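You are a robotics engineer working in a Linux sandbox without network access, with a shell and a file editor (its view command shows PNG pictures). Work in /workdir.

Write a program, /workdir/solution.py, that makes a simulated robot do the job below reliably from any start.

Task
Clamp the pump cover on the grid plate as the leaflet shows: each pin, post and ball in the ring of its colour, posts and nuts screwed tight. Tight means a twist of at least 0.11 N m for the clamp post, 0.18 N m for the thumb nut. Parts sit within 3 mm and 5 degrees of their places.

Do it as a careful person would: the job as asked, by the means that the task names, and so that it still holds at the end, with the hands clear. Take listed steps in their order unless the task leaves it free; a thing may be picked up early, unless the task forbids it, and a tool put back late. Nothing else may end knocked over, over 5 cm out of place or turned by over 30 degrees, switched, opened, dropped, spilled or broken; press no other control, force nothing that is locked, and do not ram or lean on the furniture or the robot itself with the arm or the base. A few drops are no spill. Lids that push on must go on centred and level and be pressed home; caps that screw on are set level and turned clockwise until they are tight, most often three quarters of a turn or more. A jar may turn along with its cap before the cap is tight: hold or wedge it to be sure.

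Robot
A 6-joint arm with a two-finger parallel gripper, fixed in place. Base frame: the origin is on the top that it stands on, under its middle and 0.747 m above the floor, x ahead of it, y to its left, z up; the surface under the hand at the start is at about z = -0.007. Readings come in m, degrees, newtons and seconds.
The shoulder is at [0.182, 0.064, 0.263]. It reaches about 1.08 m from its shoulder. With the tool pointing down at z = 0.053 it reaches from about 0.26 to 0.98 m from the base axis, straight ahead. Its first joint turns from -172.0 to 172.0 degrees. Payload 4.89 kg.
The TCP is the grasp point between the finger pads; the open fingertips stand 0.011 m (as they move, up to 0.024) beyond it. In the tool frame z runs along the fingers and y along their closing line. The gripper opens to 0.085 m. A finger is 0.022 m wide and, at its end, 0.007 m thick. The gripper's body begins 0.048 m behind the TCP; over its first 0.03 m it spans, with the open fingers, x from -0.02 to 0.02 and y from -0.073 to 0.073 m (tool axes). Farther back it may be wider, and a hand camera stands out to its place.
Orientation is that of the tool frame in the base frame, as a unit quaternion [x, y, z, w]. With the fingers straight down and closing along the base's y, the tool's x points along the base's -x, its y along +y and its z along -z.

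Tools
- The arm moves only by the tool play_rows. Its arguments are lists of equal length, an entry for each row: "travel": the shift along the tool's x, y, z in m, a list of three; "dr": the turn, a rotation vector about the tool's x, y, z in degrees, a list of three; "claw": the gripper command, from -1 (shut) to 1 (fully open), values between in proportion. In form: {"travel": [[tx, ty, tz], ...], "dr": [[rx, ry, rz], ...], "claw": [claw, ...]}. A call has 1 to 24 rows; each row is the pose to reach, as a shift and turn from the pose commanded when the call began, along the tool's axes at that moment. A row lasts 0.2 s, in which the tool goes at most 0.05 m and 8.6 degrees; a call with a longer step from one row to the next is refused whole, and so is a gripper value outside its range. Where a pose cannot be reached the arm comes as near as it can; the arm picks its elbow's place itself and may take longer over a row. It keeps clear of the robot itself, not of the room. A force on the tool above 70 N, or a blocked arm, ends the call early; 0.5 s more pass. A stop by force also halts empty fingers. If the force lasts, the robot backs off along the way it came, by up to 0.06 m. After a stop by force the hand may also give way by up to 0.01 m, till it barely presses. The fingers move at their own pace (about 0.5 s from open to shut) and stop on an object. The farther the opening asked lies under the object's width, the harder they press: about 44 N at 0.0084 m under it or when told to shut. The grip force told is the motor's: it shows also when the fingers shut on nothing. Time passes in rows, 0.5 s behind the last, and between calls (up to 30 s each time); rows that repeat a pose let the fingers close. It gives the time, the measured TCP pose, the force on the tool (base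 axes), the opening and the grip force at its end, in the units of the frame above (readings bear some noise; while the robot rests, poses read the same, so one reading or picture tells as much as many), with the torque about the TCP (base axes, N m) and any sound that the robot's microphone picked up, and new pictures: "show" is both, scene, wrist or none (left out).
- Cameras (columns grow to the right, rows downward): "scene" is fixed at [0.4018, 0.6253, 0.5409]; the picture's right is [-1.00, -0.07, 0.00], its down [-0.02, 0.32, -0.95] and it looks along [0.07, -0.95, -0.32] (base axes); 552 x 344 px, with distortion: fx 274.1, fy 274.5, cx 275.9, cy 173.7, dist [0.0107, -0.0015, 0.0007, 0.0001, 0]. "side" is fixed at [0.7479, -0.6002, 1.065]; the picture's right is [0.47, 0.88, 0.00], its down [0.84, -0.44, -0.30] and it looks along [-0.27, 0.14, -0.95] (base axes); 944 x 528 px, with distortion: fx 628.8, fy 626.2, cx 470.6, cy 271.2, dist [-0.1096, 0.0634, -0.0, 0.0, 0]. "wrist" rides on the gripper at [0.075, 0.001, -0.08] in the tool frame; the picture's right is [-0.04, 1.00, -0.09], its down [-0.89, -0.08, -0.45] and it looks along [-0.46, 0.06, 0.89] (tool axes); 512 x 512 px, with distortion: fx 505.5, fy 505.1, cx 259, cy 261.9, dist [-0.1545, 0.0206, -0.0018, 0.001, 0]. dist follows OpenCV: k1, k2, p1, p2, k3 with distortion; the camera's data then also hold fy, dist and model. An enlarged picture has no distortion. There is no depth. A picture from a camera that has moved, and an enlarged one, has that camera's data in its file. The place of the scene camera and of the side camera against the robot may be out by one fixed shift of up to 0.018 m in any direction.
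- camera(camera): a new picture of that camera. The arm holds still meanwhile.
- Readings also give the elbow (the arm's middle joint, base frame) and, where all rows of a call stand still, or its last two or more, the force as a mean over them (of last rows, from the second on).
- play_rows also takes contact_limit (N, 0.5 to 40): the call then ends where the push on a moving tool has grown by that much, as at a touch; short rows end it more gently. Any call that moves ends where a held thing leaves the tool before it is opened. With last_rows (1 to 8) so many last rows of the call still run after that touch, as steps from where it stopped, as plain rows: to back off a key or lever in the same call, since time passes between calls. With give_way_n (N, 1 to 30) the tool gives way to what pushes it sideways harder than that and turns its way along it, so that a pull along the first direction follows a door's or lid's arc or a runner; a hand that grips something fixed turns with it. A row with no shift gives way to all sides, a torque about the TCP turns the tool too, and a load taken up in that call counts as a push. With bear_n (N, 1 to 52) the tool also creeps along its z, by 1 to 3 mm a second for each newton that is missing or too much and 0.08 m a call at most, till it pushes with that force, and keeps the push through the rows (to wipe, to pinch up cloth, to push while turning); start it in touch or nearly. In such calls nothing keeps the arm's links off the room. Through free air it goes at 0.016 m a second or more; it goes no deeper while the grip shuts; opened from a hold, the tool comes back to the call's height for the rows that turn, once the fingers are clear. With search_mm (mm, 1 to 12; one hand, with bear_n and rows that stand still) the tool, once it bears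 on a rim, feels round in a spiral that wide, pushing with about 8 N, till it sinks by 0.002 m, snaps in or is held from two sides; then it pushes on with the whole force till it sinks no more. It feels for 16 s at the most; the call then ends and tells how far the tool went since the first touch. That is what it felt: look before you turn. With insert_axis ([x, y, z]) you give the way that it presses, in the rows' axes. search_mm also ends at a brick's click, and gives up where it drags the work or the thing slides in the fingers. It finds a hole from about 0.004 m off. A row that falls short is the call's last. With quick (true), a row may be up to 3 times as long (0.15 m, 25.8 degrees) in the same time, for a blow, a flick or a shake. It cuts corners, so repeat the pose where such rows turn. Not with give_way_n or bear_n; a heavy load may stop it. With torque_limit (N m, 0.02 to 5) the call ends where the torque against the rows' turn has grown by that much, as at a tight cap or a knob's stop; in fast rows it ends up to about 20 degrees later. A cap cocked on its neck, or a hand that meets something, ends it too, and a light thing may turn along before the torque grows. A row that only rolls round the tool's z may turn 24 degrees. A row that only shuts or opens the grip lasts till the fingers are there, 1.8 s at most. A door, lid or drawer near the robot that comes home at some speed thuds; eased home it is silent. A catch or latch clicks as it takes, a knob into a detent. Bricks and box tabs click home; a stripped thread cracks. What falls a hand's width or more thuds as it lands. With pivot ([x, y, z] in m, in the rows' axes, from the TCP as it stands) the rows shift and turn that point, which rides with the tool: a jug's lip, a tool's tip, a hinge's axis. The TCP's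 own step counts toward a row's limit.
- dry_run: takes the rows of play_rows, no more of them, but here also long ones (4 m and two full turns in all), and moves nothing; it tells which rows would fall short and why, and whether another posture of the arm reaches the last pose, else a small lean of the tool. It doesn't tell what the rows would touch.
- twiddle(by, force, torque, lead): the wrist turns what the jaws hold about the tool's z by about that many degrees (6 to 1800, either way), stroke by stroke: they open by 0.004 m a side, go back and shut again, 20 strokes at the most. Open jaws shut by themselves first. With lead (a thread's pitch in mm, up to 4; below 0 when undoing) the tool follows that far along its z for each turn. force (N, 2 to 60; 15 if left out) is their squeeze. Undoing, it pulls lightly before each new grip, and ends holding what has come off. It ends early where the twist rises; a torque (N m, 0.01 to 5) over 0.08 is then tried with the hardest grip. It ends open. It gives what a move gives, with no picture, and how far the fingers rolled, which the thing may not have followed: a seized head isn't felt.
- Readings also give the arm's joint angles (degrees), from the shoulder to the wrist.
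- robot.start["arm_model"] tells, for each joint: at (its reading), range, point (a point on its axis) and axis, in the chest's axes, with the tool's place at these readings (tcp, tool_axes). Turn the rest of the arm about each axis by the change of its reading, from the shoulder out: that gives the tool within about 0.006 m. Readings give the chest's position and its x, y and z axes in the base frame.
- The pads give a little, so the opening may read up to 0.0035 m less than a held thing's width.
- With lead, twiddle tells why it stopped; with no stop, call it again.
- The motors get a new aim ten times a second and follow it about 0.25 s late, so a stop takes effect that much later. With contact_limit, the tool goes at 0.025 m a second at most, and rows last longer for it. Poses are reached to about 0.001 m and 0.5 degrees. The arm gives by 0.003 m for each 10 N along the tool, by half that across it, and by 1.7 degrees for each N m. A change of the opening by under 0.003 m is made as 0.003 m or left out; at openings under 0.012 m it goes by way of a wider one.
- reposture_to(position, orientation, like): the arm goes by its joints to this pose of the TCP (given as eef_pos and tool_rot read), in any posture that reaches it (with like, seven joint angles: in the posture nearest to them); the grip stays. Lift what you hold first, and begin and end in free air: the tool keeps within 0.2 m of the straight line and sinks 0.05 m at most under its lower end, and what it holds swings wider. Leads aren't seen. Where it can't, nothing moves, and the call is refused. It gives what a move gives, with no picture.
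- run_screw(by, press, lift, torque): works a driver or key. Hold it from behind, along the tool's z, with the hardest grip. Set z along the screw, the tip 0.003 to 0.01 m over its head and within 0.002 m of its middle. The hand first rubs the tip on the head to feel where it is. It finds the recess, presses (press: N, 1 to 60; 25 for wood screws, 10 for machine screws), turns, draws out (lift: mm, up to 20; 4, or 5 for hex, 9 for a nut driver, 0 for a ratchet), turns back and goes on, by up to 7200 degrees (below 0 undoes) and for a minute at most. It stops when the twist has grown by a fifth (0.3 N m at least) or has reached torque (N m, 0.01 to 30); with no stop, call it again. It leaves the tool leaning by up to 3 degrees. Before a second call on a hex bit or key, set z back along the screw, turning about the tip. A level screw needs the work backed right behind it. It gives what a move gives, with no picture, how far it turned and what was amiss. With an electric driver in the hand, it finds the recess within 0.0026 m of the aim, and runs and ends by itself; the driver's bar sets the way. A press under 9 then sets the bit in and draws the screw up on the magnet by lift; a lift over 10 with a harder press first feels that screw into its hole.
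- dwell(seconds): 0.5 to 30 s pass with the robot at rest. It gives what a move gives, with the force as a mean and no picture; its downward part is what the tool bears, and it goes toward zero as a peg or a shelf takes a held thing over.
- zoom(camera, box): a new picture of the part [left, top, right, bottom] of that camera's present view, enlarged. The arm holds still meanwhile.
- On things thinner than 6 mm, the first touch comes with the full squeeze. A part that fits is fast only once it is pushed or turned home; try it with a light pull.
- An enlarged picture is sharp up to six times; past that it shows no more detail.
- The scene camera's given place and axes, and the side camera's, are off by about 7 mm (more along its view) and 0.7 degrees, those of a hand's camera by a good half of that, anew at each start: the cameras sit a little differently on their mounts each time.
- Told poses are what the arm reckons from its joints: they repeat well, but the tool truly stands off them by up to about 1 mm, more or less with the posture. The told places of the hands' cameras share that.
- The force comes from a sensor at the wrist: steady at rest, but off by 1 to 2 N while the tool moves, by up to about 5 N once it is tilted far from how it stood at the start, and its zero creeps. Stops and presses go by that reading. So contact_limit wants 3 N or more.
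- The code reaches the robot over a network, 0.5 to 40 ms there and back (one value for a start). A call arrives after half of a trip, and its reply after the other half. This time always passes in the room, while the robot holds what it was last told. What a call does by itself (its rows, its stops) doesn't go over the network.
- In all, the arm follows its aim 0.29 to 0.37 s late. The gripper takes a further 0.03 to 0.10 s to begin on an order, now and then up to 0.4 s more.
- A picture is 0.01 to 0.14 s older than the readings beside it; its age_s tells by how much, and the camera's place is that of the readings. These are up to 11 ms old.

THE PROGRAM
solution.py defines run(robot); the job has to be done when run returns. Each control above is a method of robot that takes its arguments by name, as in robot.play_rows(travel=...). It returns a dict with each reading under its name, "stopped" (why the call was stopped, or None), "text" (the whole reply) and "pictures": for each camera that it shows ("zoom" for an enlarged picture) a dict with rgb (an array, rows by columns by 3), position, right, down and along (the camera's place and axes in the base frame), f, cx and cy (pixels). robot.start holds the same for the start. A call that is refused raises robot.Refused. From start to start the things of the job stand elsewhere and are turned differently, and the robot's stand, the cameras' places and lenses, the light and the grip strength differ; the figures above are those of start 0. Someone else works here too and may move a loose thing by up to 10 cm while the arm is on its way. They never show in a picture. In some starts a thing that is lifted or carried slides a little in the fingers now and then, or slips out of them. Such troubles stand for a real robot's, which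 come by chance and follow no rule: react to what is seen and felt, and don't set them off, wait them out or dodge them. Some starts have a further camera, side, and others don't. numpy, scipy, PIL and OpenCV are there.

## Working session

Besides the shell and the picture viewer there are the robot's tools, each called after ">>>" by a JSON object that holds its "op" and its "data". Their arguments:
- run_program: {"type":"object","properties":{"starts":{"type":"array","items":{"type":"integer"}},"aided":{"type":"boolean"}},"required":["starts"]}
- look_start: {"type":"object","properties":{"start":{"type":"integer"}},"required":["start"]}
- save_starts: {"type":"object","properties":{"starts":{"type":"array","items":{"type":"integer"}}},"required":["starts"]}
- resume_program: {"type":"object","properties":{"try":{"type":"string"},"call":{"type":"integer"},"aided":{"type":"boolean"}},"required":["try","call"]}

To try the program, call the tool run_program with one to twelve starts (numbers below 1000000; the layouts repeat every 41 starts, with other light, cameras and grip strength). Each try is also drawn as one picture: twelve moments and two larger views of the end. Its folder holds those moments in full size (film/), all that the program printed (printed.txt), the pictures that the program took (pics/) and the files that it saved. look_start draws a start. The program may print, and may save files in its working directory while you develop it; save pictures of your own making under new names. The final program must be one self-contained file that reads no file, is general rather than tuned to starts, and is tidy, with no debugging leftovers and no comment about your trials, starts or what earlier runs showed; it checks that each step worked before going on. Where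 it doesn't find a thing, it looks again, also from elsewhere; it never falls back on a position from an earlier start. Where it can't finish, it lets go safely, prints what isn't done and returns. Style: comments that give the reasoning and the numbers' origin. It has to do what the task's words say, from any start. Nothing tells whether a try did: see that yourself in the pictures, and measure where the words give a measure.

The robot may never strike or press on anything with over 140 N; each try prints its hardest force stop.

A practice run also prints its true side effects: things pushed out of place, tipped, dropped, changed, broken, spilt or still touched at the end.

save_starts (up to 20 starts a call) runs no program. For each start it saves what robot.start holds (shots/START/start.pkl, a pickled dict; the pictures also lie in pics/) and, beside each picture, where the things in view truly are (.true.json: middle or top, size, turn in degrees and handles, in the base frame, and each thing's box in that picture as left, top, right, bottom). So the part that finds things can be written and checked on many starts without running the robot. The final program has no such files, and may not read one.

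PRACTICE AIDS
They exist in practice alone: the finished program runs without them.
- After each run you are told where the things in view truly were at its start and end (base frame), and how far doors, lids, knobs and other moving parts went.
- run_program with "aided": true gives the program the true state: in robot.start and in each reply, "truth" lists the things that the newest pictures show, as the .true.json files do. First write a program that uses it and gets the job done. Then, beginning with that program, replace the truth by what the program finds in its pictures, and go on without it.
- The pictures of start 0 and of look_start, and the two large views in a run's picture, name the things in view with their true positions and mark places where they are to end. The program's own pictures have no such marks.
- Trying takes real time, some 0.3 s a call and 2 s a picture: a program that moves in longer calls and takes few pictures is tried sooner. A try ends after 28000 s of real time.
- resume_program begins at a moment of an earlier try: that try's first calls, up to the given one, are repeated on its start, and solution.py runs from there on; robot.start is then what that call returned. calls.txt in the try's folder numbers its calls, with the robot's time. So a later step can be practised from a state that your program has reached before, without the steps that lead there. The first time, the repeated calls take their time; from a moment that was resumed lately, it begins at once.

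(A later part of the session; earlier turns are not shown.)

View /workdir/view/side0.png

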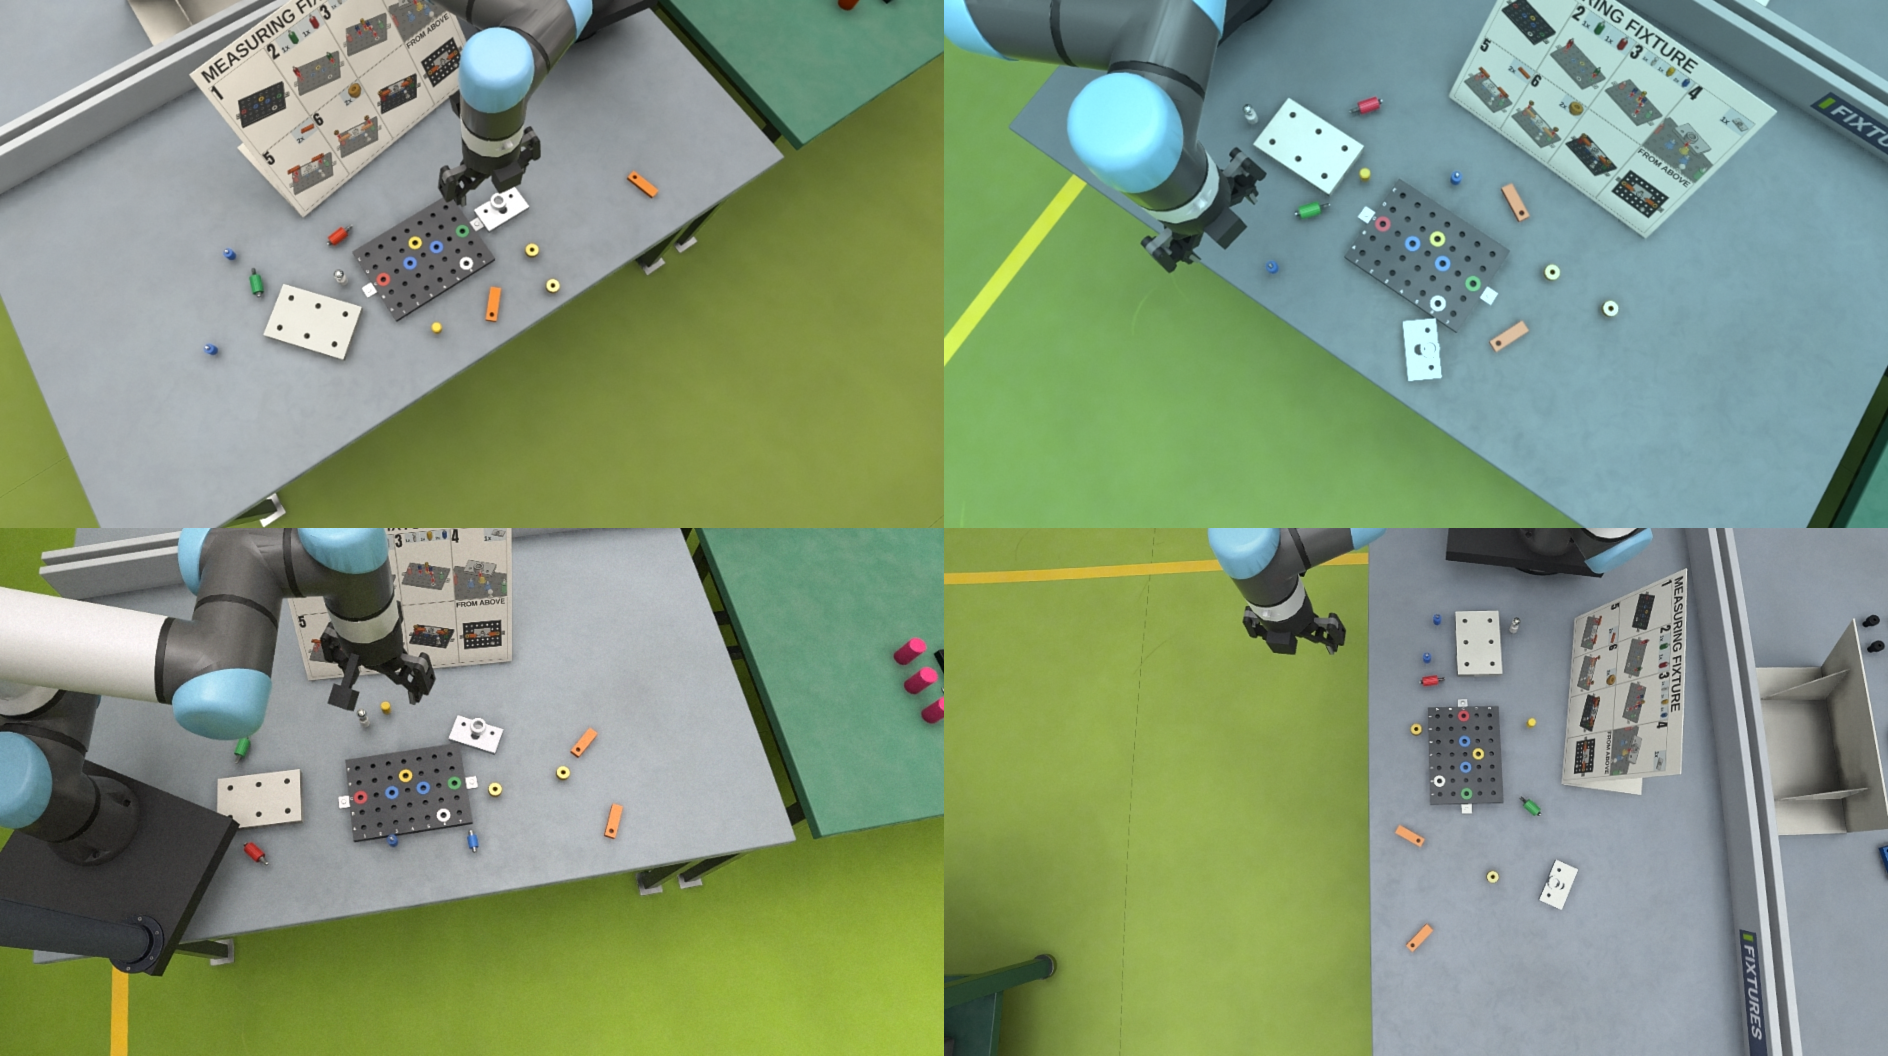

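View /workdir/view/wr.png

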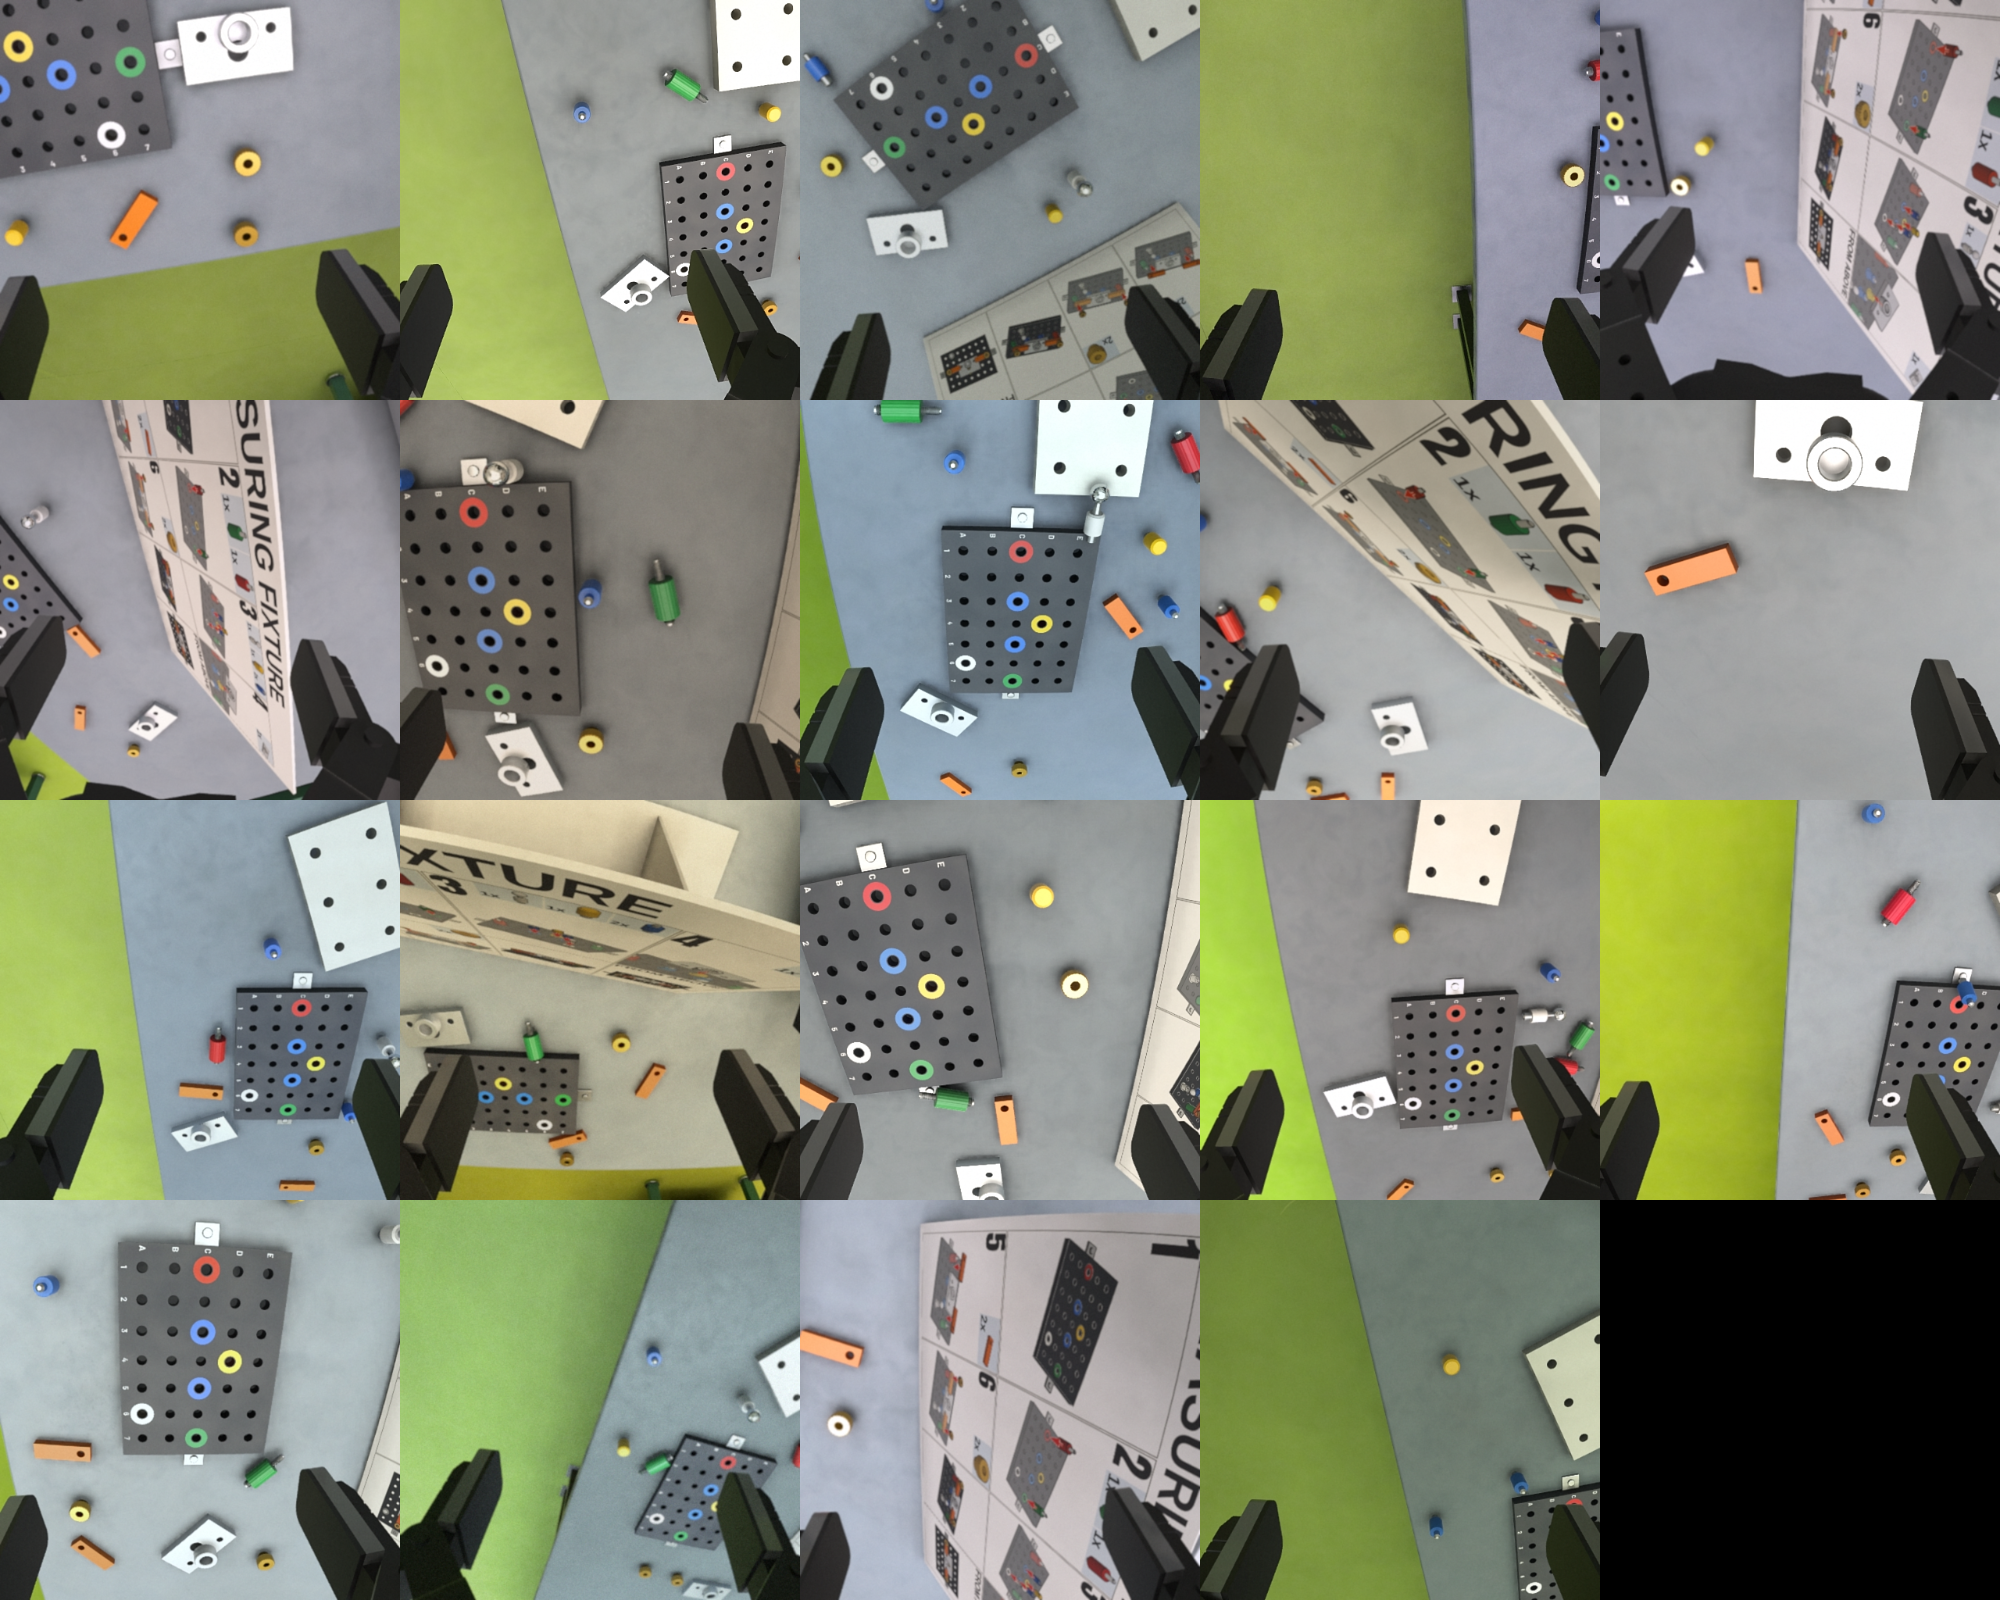

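```bash
cd /workdir && cat > solution.py <<'EOF'
import numpy as np
from scipy.spatial.transform import Rotation as Rot
from PIL import Image

def goto(robot, st, p, R, claw=1.0):
    while True:
        p0=np.array(st['eef_pos']); R0=Rot.from_quat(st['tool_rot']).as_matrix()
        d=R0.T@(np.array(p)-p0); rv=Rot.from_matrix(R0.T@R).as_rotvec(degrees=True)
        n=int(max(np.linalg.norm(d)/0.045,np.linalg.norm(rv)/8))+1
        ks=np.arange(1,min(n,24)+1)/n
        st=robot.play_rows(travel=[(d*k).tolist() for k in ks],dr=[(rv*k).tolist() for k in ks],claw=[claw]*len(ks))
        if n<=24 or st['stopped']: return st

def run(robot):
    st=robot.start
    R0=Rot.from_quat(st['tool_rot']).as_matrix()
    yaw=Rot.from_euler('z',16,degrees=True).as_matrix()
    R=yaw@Rot.from_euler('y',80,degrees=True).as_matrix()@R0
    st=goto(robot,st,[0.50,-0.36,0.42],R0)
    st=goto(robot,st,[0.42,-0.38,0.36],R)
    print(st['text'])
    r=robot.camera(camera='wrist')
    print(r['text'], r.keys())
    for i,b in enumerate([[0,100,256,356],[256,100,512,356],[0,200,256,456],[256,200,512,456]]):
        r=robot.zoom(camera='wrist',box=b)
        print(r['text'],{k:(v if k!='rgb' else v.shape) for k,v in r['pictures']['zoom'].items()})
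EOF
```

```text
(no output)
```

>>> {"op": "run_program", "data": {"starts": [0], "aided": true}}

```text
start 0: the program ran to its end; ended at 5 s after 7 calls; force stops 0; side effects: none; picture: runs/002_start0/film.png
truly, at the start (base frame, m): locating pin middle [0.374, -0.91, 0.013], turned -160.0 degrees; locating pin middle [0.226, -0.817, 0.013], turned 81.0 degrees; rest pin middle [0.521, -0.547, 0.008], turned -175.0 degrees; tooling ball middle [0.365, -0.655, 0.022], turned 4.0 degrees; pump cover middle [0.373, -0.34, 0.006], turned -85.0 degrees; clamp arm middle [0.525, -0.439, -0.002], turned 144.0 degrees; clamp arm middle [0.452, -0.079, -0.002], turned 20.0 degrees; clamp post middle [0.282, -0.624, 0.003], turned 103.0 degrees; thumb nut middle [0.547, -0.332, 0.002], turned -32.0 degrees; clamp post middle [0.294, -0.796, 0.003], turned 170.0 degrees; thumb nut middle [0.472, -0.332, 0.002], turned -59.0 degrees; fixture leaflet middle [0.052, -0.482, 0.137], turned 106.0 degrees; pin holder middle [0.409, -0.732, 0.001], turned 46.0 degrees
truly, at the end (base frame, m): locating pin middle [0.374, -0.91, 0.013], turned -160.0 degrees; locating pin middle [0.226, -0.817, 0.013], turned 81.0 degrees; rest pin middle [0.521, -0.547, 0.008], turned -175.0 degrees; tooling ball middle [0.365, -0.655, 0.022], turned 4.0 degrees; pump cover middle [0.373, -0.34, 0.006], turned -85.0 degrees; clamp arm middle [0.525, -0.439, -0.002], turned 144.0 degrees; clamp arm middle [0.452, -0.079, -0.002], turned 20.0 degrees; clamp post middle [0.282, -0.624, 0.003], turned 103.0 degrees; thumb nut middle [0.547, -0.332, 0.002], turned -32.0 degrees; clamp post middle [0.294, -0.796, 0.003], turned 170.0 degrees; thumb nut middle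 [0.472, -0.332, 0.002], turned -59.0 degrees
time_s: 4.6
eef_pos: [0.4203, -0.3797, 0.3596]
tool_rot: [-0.105, 0.76, -0.088, -0.635]
ft_force: [-3.5, 2.5, 0.0]
ft_torque: [-0.08, -0.05, 0.44]
opening: 0.0852
grasp_force: 0.2
joint angles: [-39.7, 35.6, 0.0, 70.7, 34.2, 144.2, -14.6]
elbow: [0.2553, -0.153, 0.608]
joints allow a turn about the tool's z of: [190.0, -160.0]
chest position: [0.0, -0.0001, 0.2629]
chest axes: [[1.0, 0.0, 0.0], [0.0, 1.0, 0.0], [0.0, 0.0, 1.0]]
taken dict_keys(['stopped', 'text', 'taken', 'truth', 'pictures'])
1.88 times; it has an f, cx and cy of its own {'position': array([ 0.4833, -0.3599,  0.4488]), 'right': array([-0.18  ,  0.9833, -0.0247]), 'down': array([ 0.6001,  0.09  , -0.7948]), 'along': array([-0.7794, -0.158 , -0.6063]), 'f': 948.6, 'cx': 517.5, 'cy': 323.9, 'age_s': 0.093, 'rgb': (512, 512, 3)}
1.89 times; it has an f, cx and cy of its own {'position': array([ 0.4833, -0.3599,  0.4487]), 'right': array([-0.18  ,  0.9833, -0.0247]), 'down': array([ 0.6001,  0.0899, -0.7948]), 'along': array([-0.7794, -0.1579, -0.6063]), 'f': 955.9, 'cx': 5.7, 'cy': 324.1, 'age_s': 0.103, 'rgb': (512, 512, 3)}
1.85 times; it has an f, cx and cy of its own {'position': array([ 0.4833, -0.3599,  0.4487]), 'right': array([-0.1799,  0.9833, -0.0248]), 'down': array([ 0.6002,  0.0898, -0.7948]), 'along': array([-0.7794, -0.1579, -0.6063]), 'f': 936.9, 'cx': 517.4, 'cy': 121.4, 'age_s': 0.09, 'rgb': (512, 512, 3)}
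1.87 times; it has an f, cx and cy of its own {'position': array([ 0.4833, -0.3599,  0.4487]), 'right': array([-0.1798,  0.9833, -0.0248]), 'down': array([ 0.6002,  0.0898, -0.7948]), 'along': array([-0.7794, -0.1578, -0.6063]), 'f': 944.6, 'cx': 5.8, 'cy': 121.2, 'age_s': 0.11, 'rgb': (512, 512, 3)}
```

```bash
cd /workdir && ls runs/002_start0 runs/002_start0/pics runs/002_start0/film; cat runs/002_start0/calls.txt | cut -c1-300; cat > mont.py <<'EOF'
import sys, cv2, numpy as np
# usage: mont.py out cols size files...
out,cols,size=sys.argv[1],int(sys.argv[2]),int(sys.argv[3])
ims=[]
for f in sys.argv[4:]:
    im=cv2.imread(f); s=size/im.shape[1]
    im=cv2.resize(im,None,fx=s,fy=s,interpolation=cv2.INTER_AREA if s<1 else cv2.INTER_CUBIC)
    cv2.putText(im,'/'.join(f.split('/')[-3::2])[-34:],(3,12),0,0.4,(0,255,255),1)
    ims.append(im)
h=max(i.shape[0] for i in ims)
ims=[np.pad(i,((0,h-i.shape[0]),(0,size-i.shape[1]),(0,0))) for i in ims]
while len(ims)%cols: ims.append(ims[0]*0)
cv2.imwrite(out,np.vstack([np.hstack(ims[i:i+cols]) for i in range(0,len(ims),cols)]))
EOF
python3 mont.py view/a.png 2 512 runs/002_start0/pics/*zoom*.png
```

```text
runs/002_start0:
calls.txt
film
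film.png
pics
printed.txt
solution.py

runs/002_start0/film:
00_0s.png
01_0s.png
02_0s.png
03_0s.png
04_0s.png
05_0s.png
06_5s.png
07_5s.png
08_5s.png
09_5s.png
10_5s.png
11_5s.png

runs/002_start0/pics:
000_scene.json
000_scene.png
000_side.json
000_side.png
000_wrist.json
000_wrist.png
003_wrist.json
003_wrist.png
004_zoom.json
004_zoom.png
005_zoom.json
005_zoom.png
006_zoom.json
006_zoom.png
007_zoom.json
007_zoom.png
1 1.6 s play_rows
2 4.6 s play_rows
3 4.6 s camera
4 4.6 s zoom
5 4.6 s zoom
6 4.7 s zoom
7 4.7 s zoom
```

View /workdir/view/a.png

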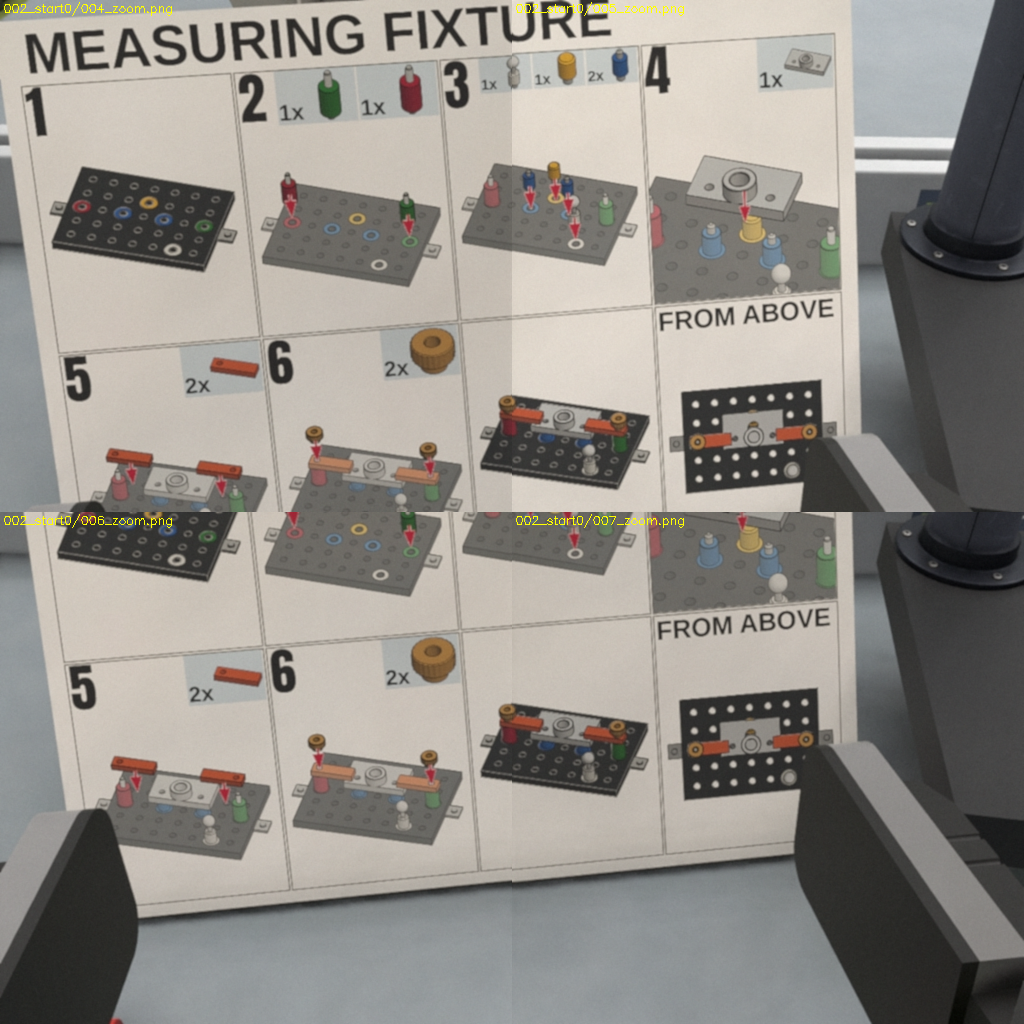

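```bash
cd /workdir && cat > ex_lib.py <<'EOF'
import numpy as np, cv2
from scipy.spatial.transform import Rotation as Rot

def goto(robot, st, p, R, claw=1.0, **kw):
    while True:
        p0=np.array(st['eef_pos']); R0=Rot.from_quat(st['tool_rot']).as_matrix()
        d=R0.T@(np.array(p)-p0); rv=Rot.from_matrix(R0.T@R).as_rotvec(degrees=True)
        n=int(max(np.linalg.norm(d)/0.045,np.linalg.norm(rv)/8))+1
        ks=np.arange(1,min(n,24)+1)/n
        st=robot.play_rows(travel=[(d*k).tolist() for k in ks],dr=[(rv*k).tolist() for k in ks],claw=[claw]*len(ks),**kw)
        if n<=24 or st['stopped']: return st

def proj(pic,P):
    M=np.array([pic['right'],pic['down'],pic['along']])
    K=np.array([[pic['f'],0,pic['cx']],[0,pic.get('fy',pic['f']),pic['cy']],[0,0,1]])
    q=(np.atleast_2d(P)-pic['position'])@M.T
    return cv2.projectPoints(q,np.zeros(3),np.zeros(3),K,np.array(pic.get('dist',np.zeros(5)),float))[0][:,0]

def zoom_at(robot,pic,P,half):
    u,v=proj(pic,P)[0]
    h=max(43,half*pic['f']/np.linalg.norm(np.array(P)-pic['position']))
    if not(0<u<512 and 0<v<512): return None
    u=np.clip(u,h,512-h);v=np.clip(v,h,512-h)
    return robot.zoom(camera='wrist',box=[int(u-h),int(v-h),int(u-h)+int(2*h),int(v-h)+int(2*h)])
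EOF
cat ex_lib.py > solution.py; cat >> solution.py <<'EOF'

def run(robot):
    st=robot.start
    T=st['truth']; print(T if isinstance(T,dict) and 0 else type(T), (list(T)[:2]))
    R0=Rot.from_quat(st['tool_rot']).as_matrix()
    yaw=Rot.from_euler('z',16,degrees=True).as_matrix()
    R=yaw@Rot.from_euler('y',80,degrees=True).as_matrix()@R0
    st=goto(robot,st,[0.50,-0.36,0.42],R0)
    st=goto(robot,st,[0.42,-0.38,0.36],R)
    for b in [[325,165,425,265],[330,265,430,365],[235,270,330,365],[140,255,245,360]]:
        r=robot.zoom(camera='wrist',box=b)
    things=T if isinstance(T,list) else T['things']
    R=yaw@Rot.from_euler('y',105,degrees=True).as_matrix()@R0
    for pos,names in [([0.72,-0.50,-0.04],('clamp post','tooling ball','rest pin','locating pin')),([0.70,-0.33,-0.04],('thumb nut','pump cover','clamp arm'))]:
        if names[0]=='clamp post': st=goto(robot,st,[pos[0],pos[1],0.3],R)
        st=goto(robot,st,pos,R)
        print(st['text'])
        pic=robot.camera(camera='wrist')['pictures']['wrist']
        for t in things:
            if t['name'] in names:
                print(t['name'],zoom_at(robot,pic,t['centre'],max(t['size'])*0.6) is not None)
EOF
```

```text
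(no output)
```

>>> {"op": "run_program", "data": {"starts": [0], "aided": true}}

```text
start 0: the program ran to its end; ended at 8 s after 14 calls; force stops 0; side effects: none; picture: runs/003_start0/film.png
truly, at the start (base frame, m): locating pin middle [0.374, -0.91, 0.013], turned -160.0 degrees; locating pin middle [0.226, -0.817, 0.013], turned 81.0 degrees; rest pin middle [0.521, -0.547, 0.008], turned -175.0 degrees; tooling ball middle [0.365, -0.655, 0.022], turned 4.0 degrees; pump cover middle [0.373, -0.34, 0.006], turned -85.0 degrees; clamp arm middle [0.525, -0.439, -0.002], turned 144.0 degrees; clamp arm middle [0.452, -0.079, -0.002], turned 20.0 degrees; clamp post middle [0.282, -0.624, 0.003], turned 103.0 degrees; thumb nut middle [0.547, -0.332, 0.002], turned -32.0 degrees; clamp post middle [0.294, -0.796, 0.003], turned 170.0 degrees; thumb nut middle [0.472, -0.332, 0.002], turned -59.0 degrees; fixture leaflet middle [0.052, -0.482, 0.137], turned 106.0 degrees; pin holder middle [0.409, -0.732, 0.001], turned 46.0 degrees
truly, at the end (base frame, m): locating pin middle [0.374, -0.91, 0.013], turned -160.0 degrees; locating pin middle [0.226, -0.817, 0.013], turned 81.0 degrees; rest pin middle [0.521, -0.547, 0.008], turned -175.0 degrees; tooling ball middle [0.365, -0.655, 0.022], turned 4.0 degrees; pump cover middle [0.373, -0.34, 0.006], turned -85.0 degrees; clamp arm middle [0.525, -0.439, -0.002], turned 144.0 degrees; clamp arm middle [0.452, -0.079, -0.002], turned 20.0 degrees; clamp post middle [0.282, -0.624, 0.003], turned 103.0 degrees; thumb nut middle [0.547, -0.332, 0.002], turned -32.0 degrees; clamp post middle [0.294, -0.796, 0.003], turned 170.0 degrees; thumb nut middle [0.472, -0.332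, 0.002], turned -59.0 degrees
<class 'list'> [{'name': 'locating pin', 'centre': [0.374, -0.91, 0.013], 'size': [0.017, 0.017, 0.04], 'yaw': -160.0, 'tilt': 0, 'foot_top_z': [-0.007, 0.033]}, {'name': 'locating pin', 'centre': [0.226, -0.817, 0.013], 'size': [0.017, 0.017, 0.04], 'yaw': 81.0, 'tilt': 0, 'foot_top_z': [-0.007, 0.033]}]
time_s: 6.9
eef_pos: [0.5517, -0.432, 0.3239]
tool_rot: [0.1, -0.694, 0.102, 0.705]
ft_force: [-4.9, 1.8, 1.1]
ft_torque: [0.01, -0.08, 0.39]
opening: 0.0852
grasp_force: 0.1
joint angles: [-36.2, 77.2, 0.0, 3.5, -10.7, 142.6, 1.2]
elbow: [0.3991, -0.2389, 0.3571]
out of reach, approached as far as the arm can: row 1 (row 1: joint 3 at its end (1 is at the shoulder); short by 0.032 m and 1.0 degrees)
joints allow a turn about the tool's z of: [10.0, 0.0]
chest position: [0.0, -0.0001, 0.2629]
chest axes: [[1.0, 0.0, -0.0001], [0.0, 1.0, 0.0], [0.0001, 0.0, 1.0]]
locating pin False
locating pin True
rest pin False
tooling ball True
clamp post True
clamp post False
time_s: 7.8
eef_pos: [0.5574, -0.426, 0.3048]
tool_rot: [0.1, -0.691, 0.102, 0.709]
ft_force: [-4.7, 1.7, 0.4]
ft_torque: [-0.01, 0.0, 0.39]
opening: 0.0852
grasp_force: 0.1
joint angles: [-35.6, 79.4, 0.0, 2.3, -10.7, 142.0, 1.8]
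elbow: [0.4041, -0.238, 0.342]
out of reach, approached as far as the arm can: row 1 (row 1: joint 3 at its end (1 is at the shoulder); short by 0.02 m and 1.0 degrees)
joints allow a turn about the tool's z of: [10.0, -10.0]
chest position: [0.0, -0.0001, 0.2629]
chest axes: [[1.0, 0.0, 0.0], [0.0, 1.0, 0.0], [0.0, 0.0, 1.0]]
pump cover False
clamp arm False
clamp arm False
thumb nut False
thumb nut False
```

```bash
cd /workdir && python3 mont.py view/a.png 2 512 $(ls runs/003_start0/pics/*zoom*.png | head -4)
cat ex_lib.py > solution.py; cat >> solution.py <<'EOF'

def run(robot):
    st=robot.start
    things=st['truth']
    R0=Rot.from_quat(st['tool_rot']).as_matrix()
    for pos,az,names in [([0.33,-0.45,0.13],-90,('clamp post','tooling ball','locating pin','pin holder')),([0.40,-0.40,0.13],-55,('rest pin',)),([0.33,-0.22,0.13],-50,('thumb nut','pump cover','clamp arm'))]:
        R=Rot.from_euler('z',az,degrees=True).as_matrix()@Rot.from_euler('y',-40,degrees=True).as_matrix()@R0
        st=goto(robot,st,[pos[0],pos[1],0.2],R)
        st=goto(robot,st,[pos[0],pos[1],0.07],R)
        print(st['eef_pos'],st['stopped'],st['joint angles'])
        pic=robot.camera(camera='wrist')['pictures']['wrist']
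        for t in things:
            if t['name'] in names:
                print(t['name'],zoom_at(robot,pic,t['centre'],max(t['size'])*0.7) is not None)
        st=goto(robot,st,[pos[0],pos[1],0.2],R)
EOF
```

```text
(no output)
```

>>> {"op": "run_program", "data": {"starts": [0], "aided": true}}

```text
start 0: the program ran to its end; ended at 13 s after 23 calls; force stops 0; side effects: none; picture: runs/004_start0/film.png
truly, at the start (base frame, m): locating pin middle [0.374, -0.91, 0.013], turned -160.0 degrees; locating pin middle [0.226, -0.817, 0.013], turned 81.0 degrees; rest pin middle [0.521, -0.547, 0.008], turned -175.0 degrees; tooling ball middle [0.365, -0.655, 0.022], turned 4.0 degrees; pump cover middle [0.373, -0.34, 0.006], turned -85.0 degrees; clamp arm middle [0.525, -0.439, -0.002], turned 144.0 degrees; clamp arm middle [0.452, -0.079, -0.002], turned 20.0 degrees; clamp post middle [0.282, -0.624, 0.003], turned 103.0 degrees; thumb nut middle [0.547, -0.332, 0.002], turned -32.0 degrees; clamp post middle [0.294, -0.796, 0.003], turned 170.0 degrees; thumb nut middle [0.472, -0.332, 0.002], turned -59.0 degrees; fixture leaflet middle [0.052, -0.482, 0.137], turned 106.0 degrees; pin holder middle [0.409, -0.732, 0.001], turned 46.0 degrees
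truly, at the end (base frame, m): locating pin middle [0.374, -0.91, 0.013], turned -160.0 degrees; locating pin middle [0.226, -0.817, 0.013], turned 81.0 degrees; rest pin middle [0.521, -0.547, 0.008], turned -175.0 degrees; tooling ball middle [0.365, -0.655, 0.022], turned 4.0 degrees; pump cover middle [0.373, -0.34, 0.006], turned -85.0 degrees; clamp arm middle [0.525, -0.439, -0.002], turned 144.0 degrees; clamp arm middle [0.452, -0.079, -0.002], turned 20.0 degrees; clamp post middle [0.282, -0.624, 0.003], turned 103.0 degrees; thumb nut middle [0.547, -0.332, 0.002], turned -32.0 degrees; clamp post middle [0.294, -0.796, 0.003], turned 170.0 degrees; thumb nut middle [0.472, -0.332, 0.002], turned -59.0 degrees; fixture leaflet middle [0.052, -0.482, 0.137], turned 106.0 degrees
[0.329, -0.4499, 0.0702] None [-67.3, 40.5, 0.0, 136.5, 214.6, 104.3, 17.4]
locating pin True
locating pin True
tooling ball True
clamp post True
clamp post True
pin holder True
[0.4, -0.4004, 0.0695] None [-68.7, 41.1, 0.0, 140.6, 220.8, 81.1, -10.6]
rest pin True
[0.3559, -0.2832, 0.2] None [-70.3, -0.4, 0.0, 158.9, 197.2, 78.4, -14.3]
pump cover True
clamp arm True
clamp arm False
thumb nut True
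thumb nut True
```

View /workdir/view/a.png

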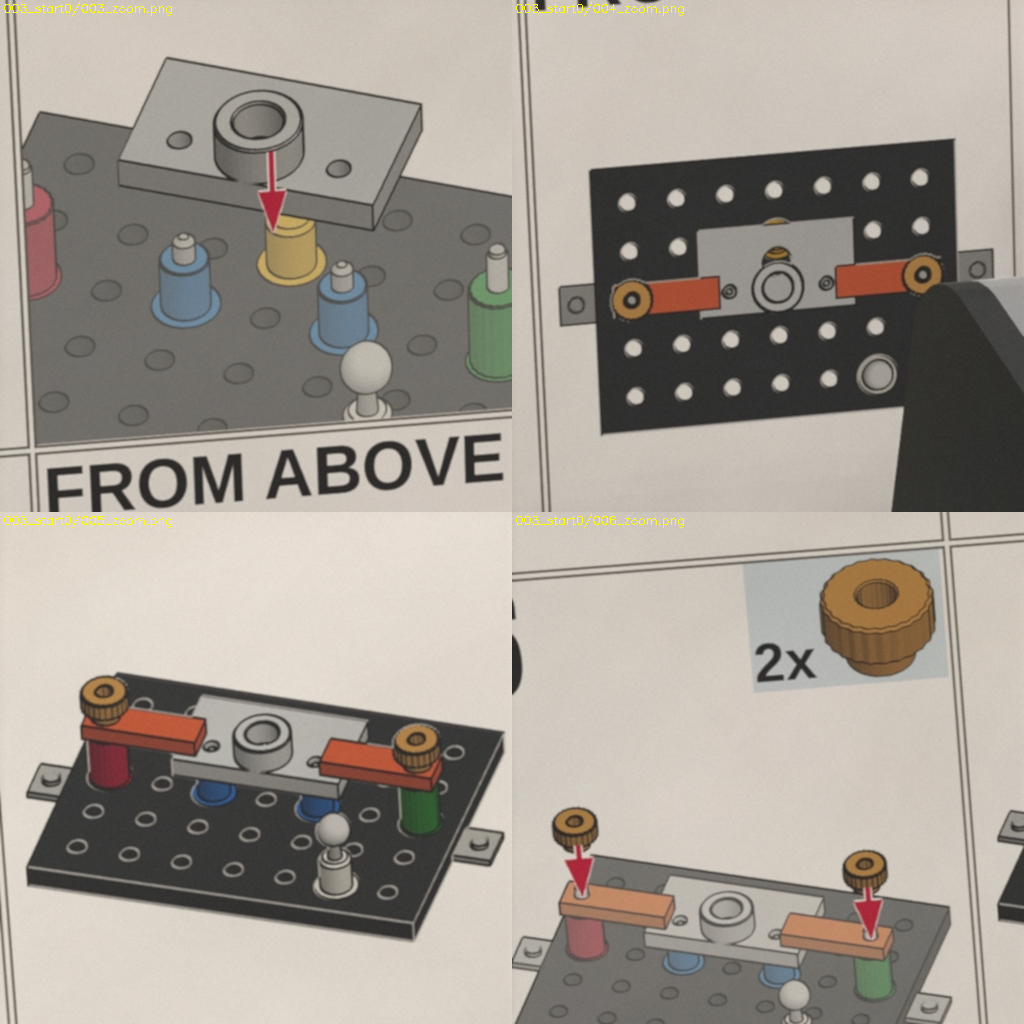

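```bash
cd /workdir && python3 mont.py view/a.png 4 448 $(ls runs/004_start0/pics/*zoom*.png)
```

```text
(no output)
```

View /workdir/view/a.png

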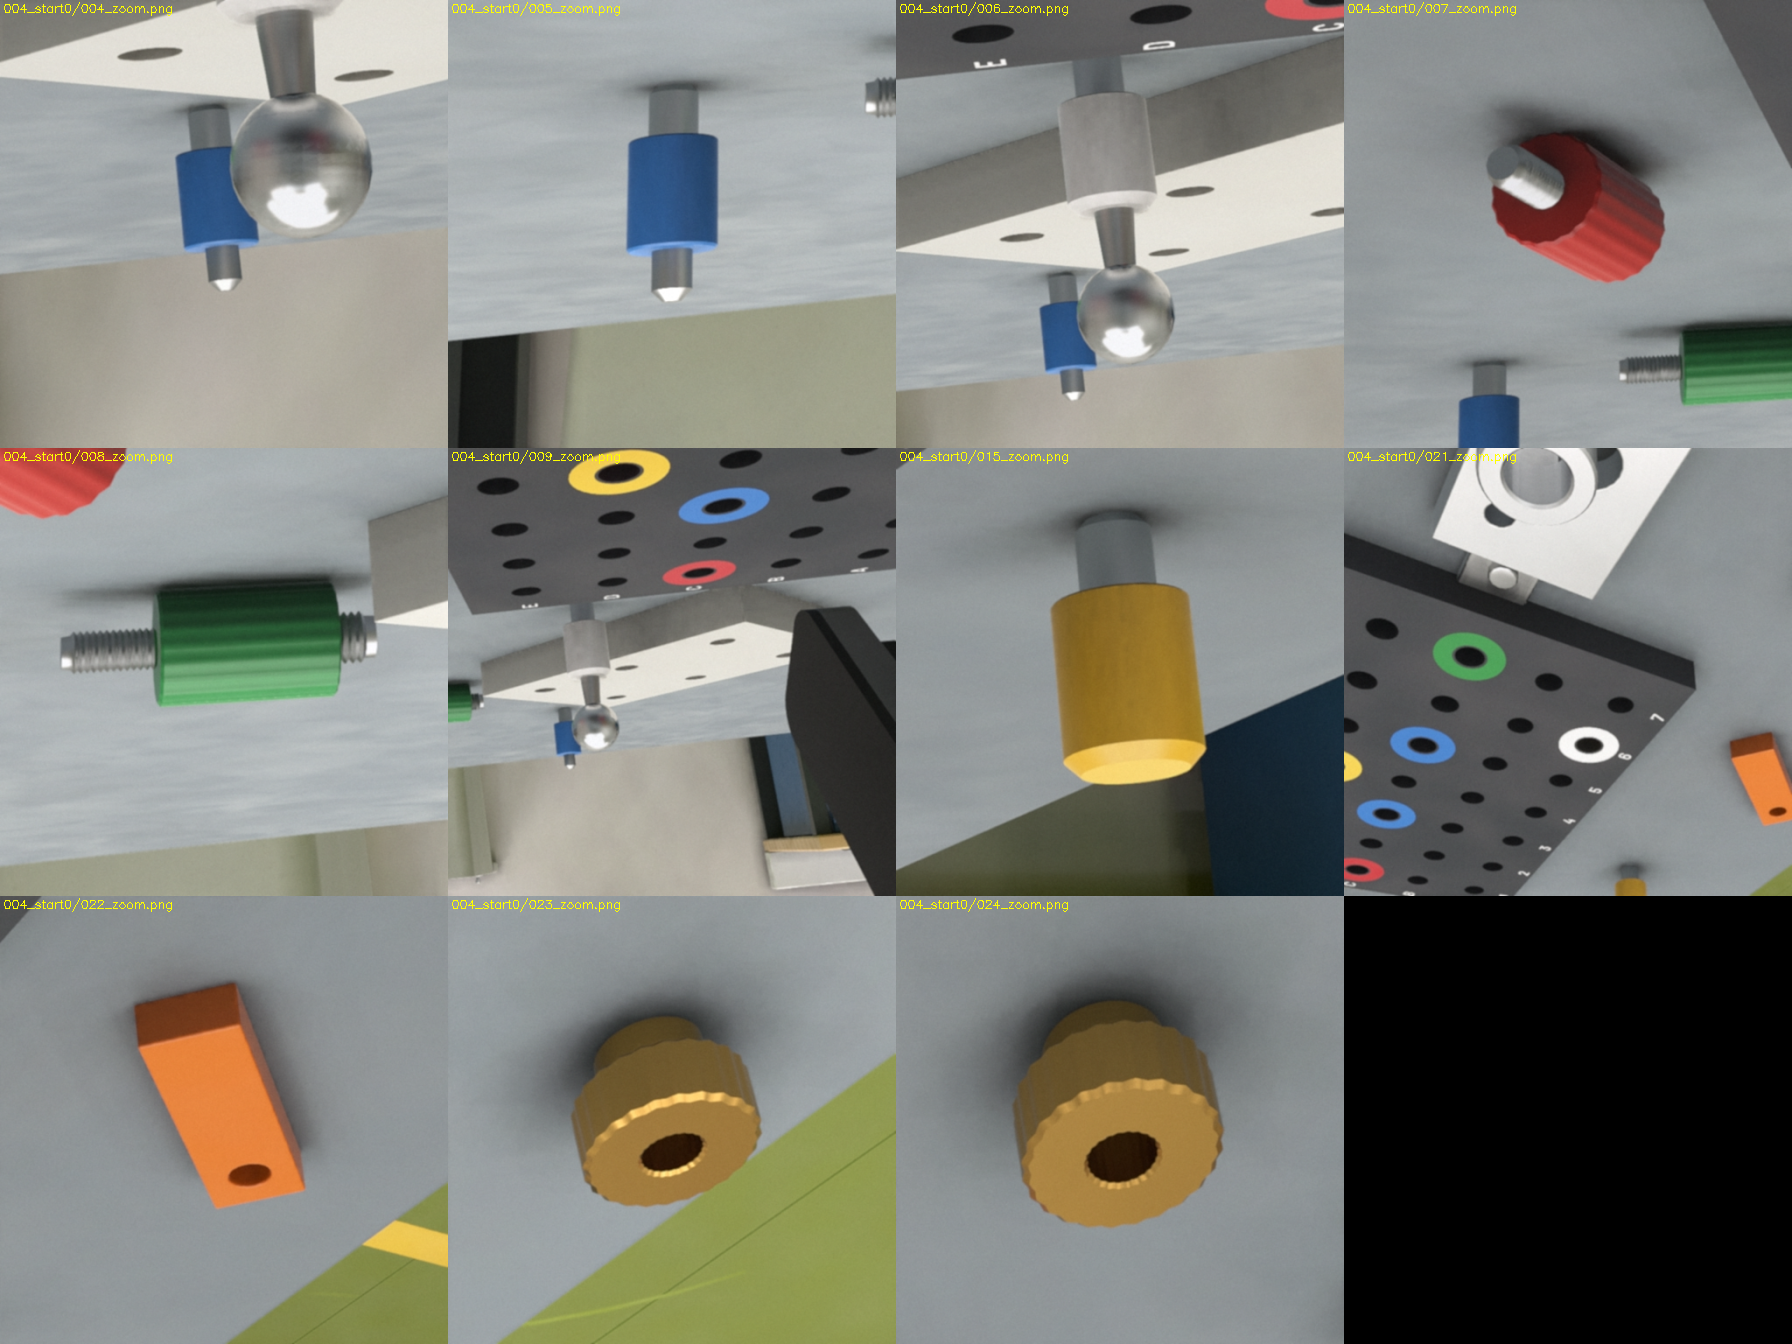

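```bash
cd /workdir
cat ex_lib.py > solution.py; cat >> solution.py <<'EOF'

def run(robot):
    st=robot.start
    R0=Rot.from_quat(st['tool_rot']).as_matrix()
    side=st['pictures']['side']
    E=lambda a,d: Rot.from_euler(a,d,degrees=True).as_matrix()
    st=goto(robot,st,[0.5,-0.45,0.4],E('z',-40)@R0)
    for roll,claw in [(90,-0.55),(0,-0.55),(0,0.0),(0,1)]:
        R=E('z',-40)@E('y',-90)@R0@E('z',roll)
        p=np.array([0.748,-0.6,0.4])+0.06*R[:,2]
        st=goto(robot,st,p,R,claw)
        st=goto(robot,st,p,R,claw)
        print(st['eef_pos'],st['tool_rot'],st['opening'],st['joint angles'])
        u,v=proj(side,p-0.12*R[:,2])[0]
        robot.zoom(camera='side',box=[int(u-200),int(max(0,v-170)),int(u+200),int(min(527,v+170))])
    robot.zoom(camera='scene',box=[340,150,552,344])
    st=goto(robot,st,[0.35,-0.5,0.3],R0)
    for d in [(0.001,0,0),(0.0003,0,0),(0.0003,0,0),(-0.0003,0,0),(0,0.0003,0),(0,0.0003,0),(0,-0.0003,0),(0,0,0.0003),(0,0,0.02),(0,0,0.04),(0,0,0)]:
        st=robot.play_rows(travel=[list(d)],dr=[[0,0,0]],claw=[1])
        print(d,st['eef_pos'],st['tool_rot'],st['ft_force'])
    print(robot.dry_run(travel=[[0,0,0.05],[0.2,0.4,0.05]],dr=[[0,0,0]]*2,claw=[1,1]))
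    print(robot.dry_run(travel=[[0,0,0.05]],dr=[[0,0,0]],claw=[1]))
    print(st.keys())
EOF
```

```text
(no output)
```

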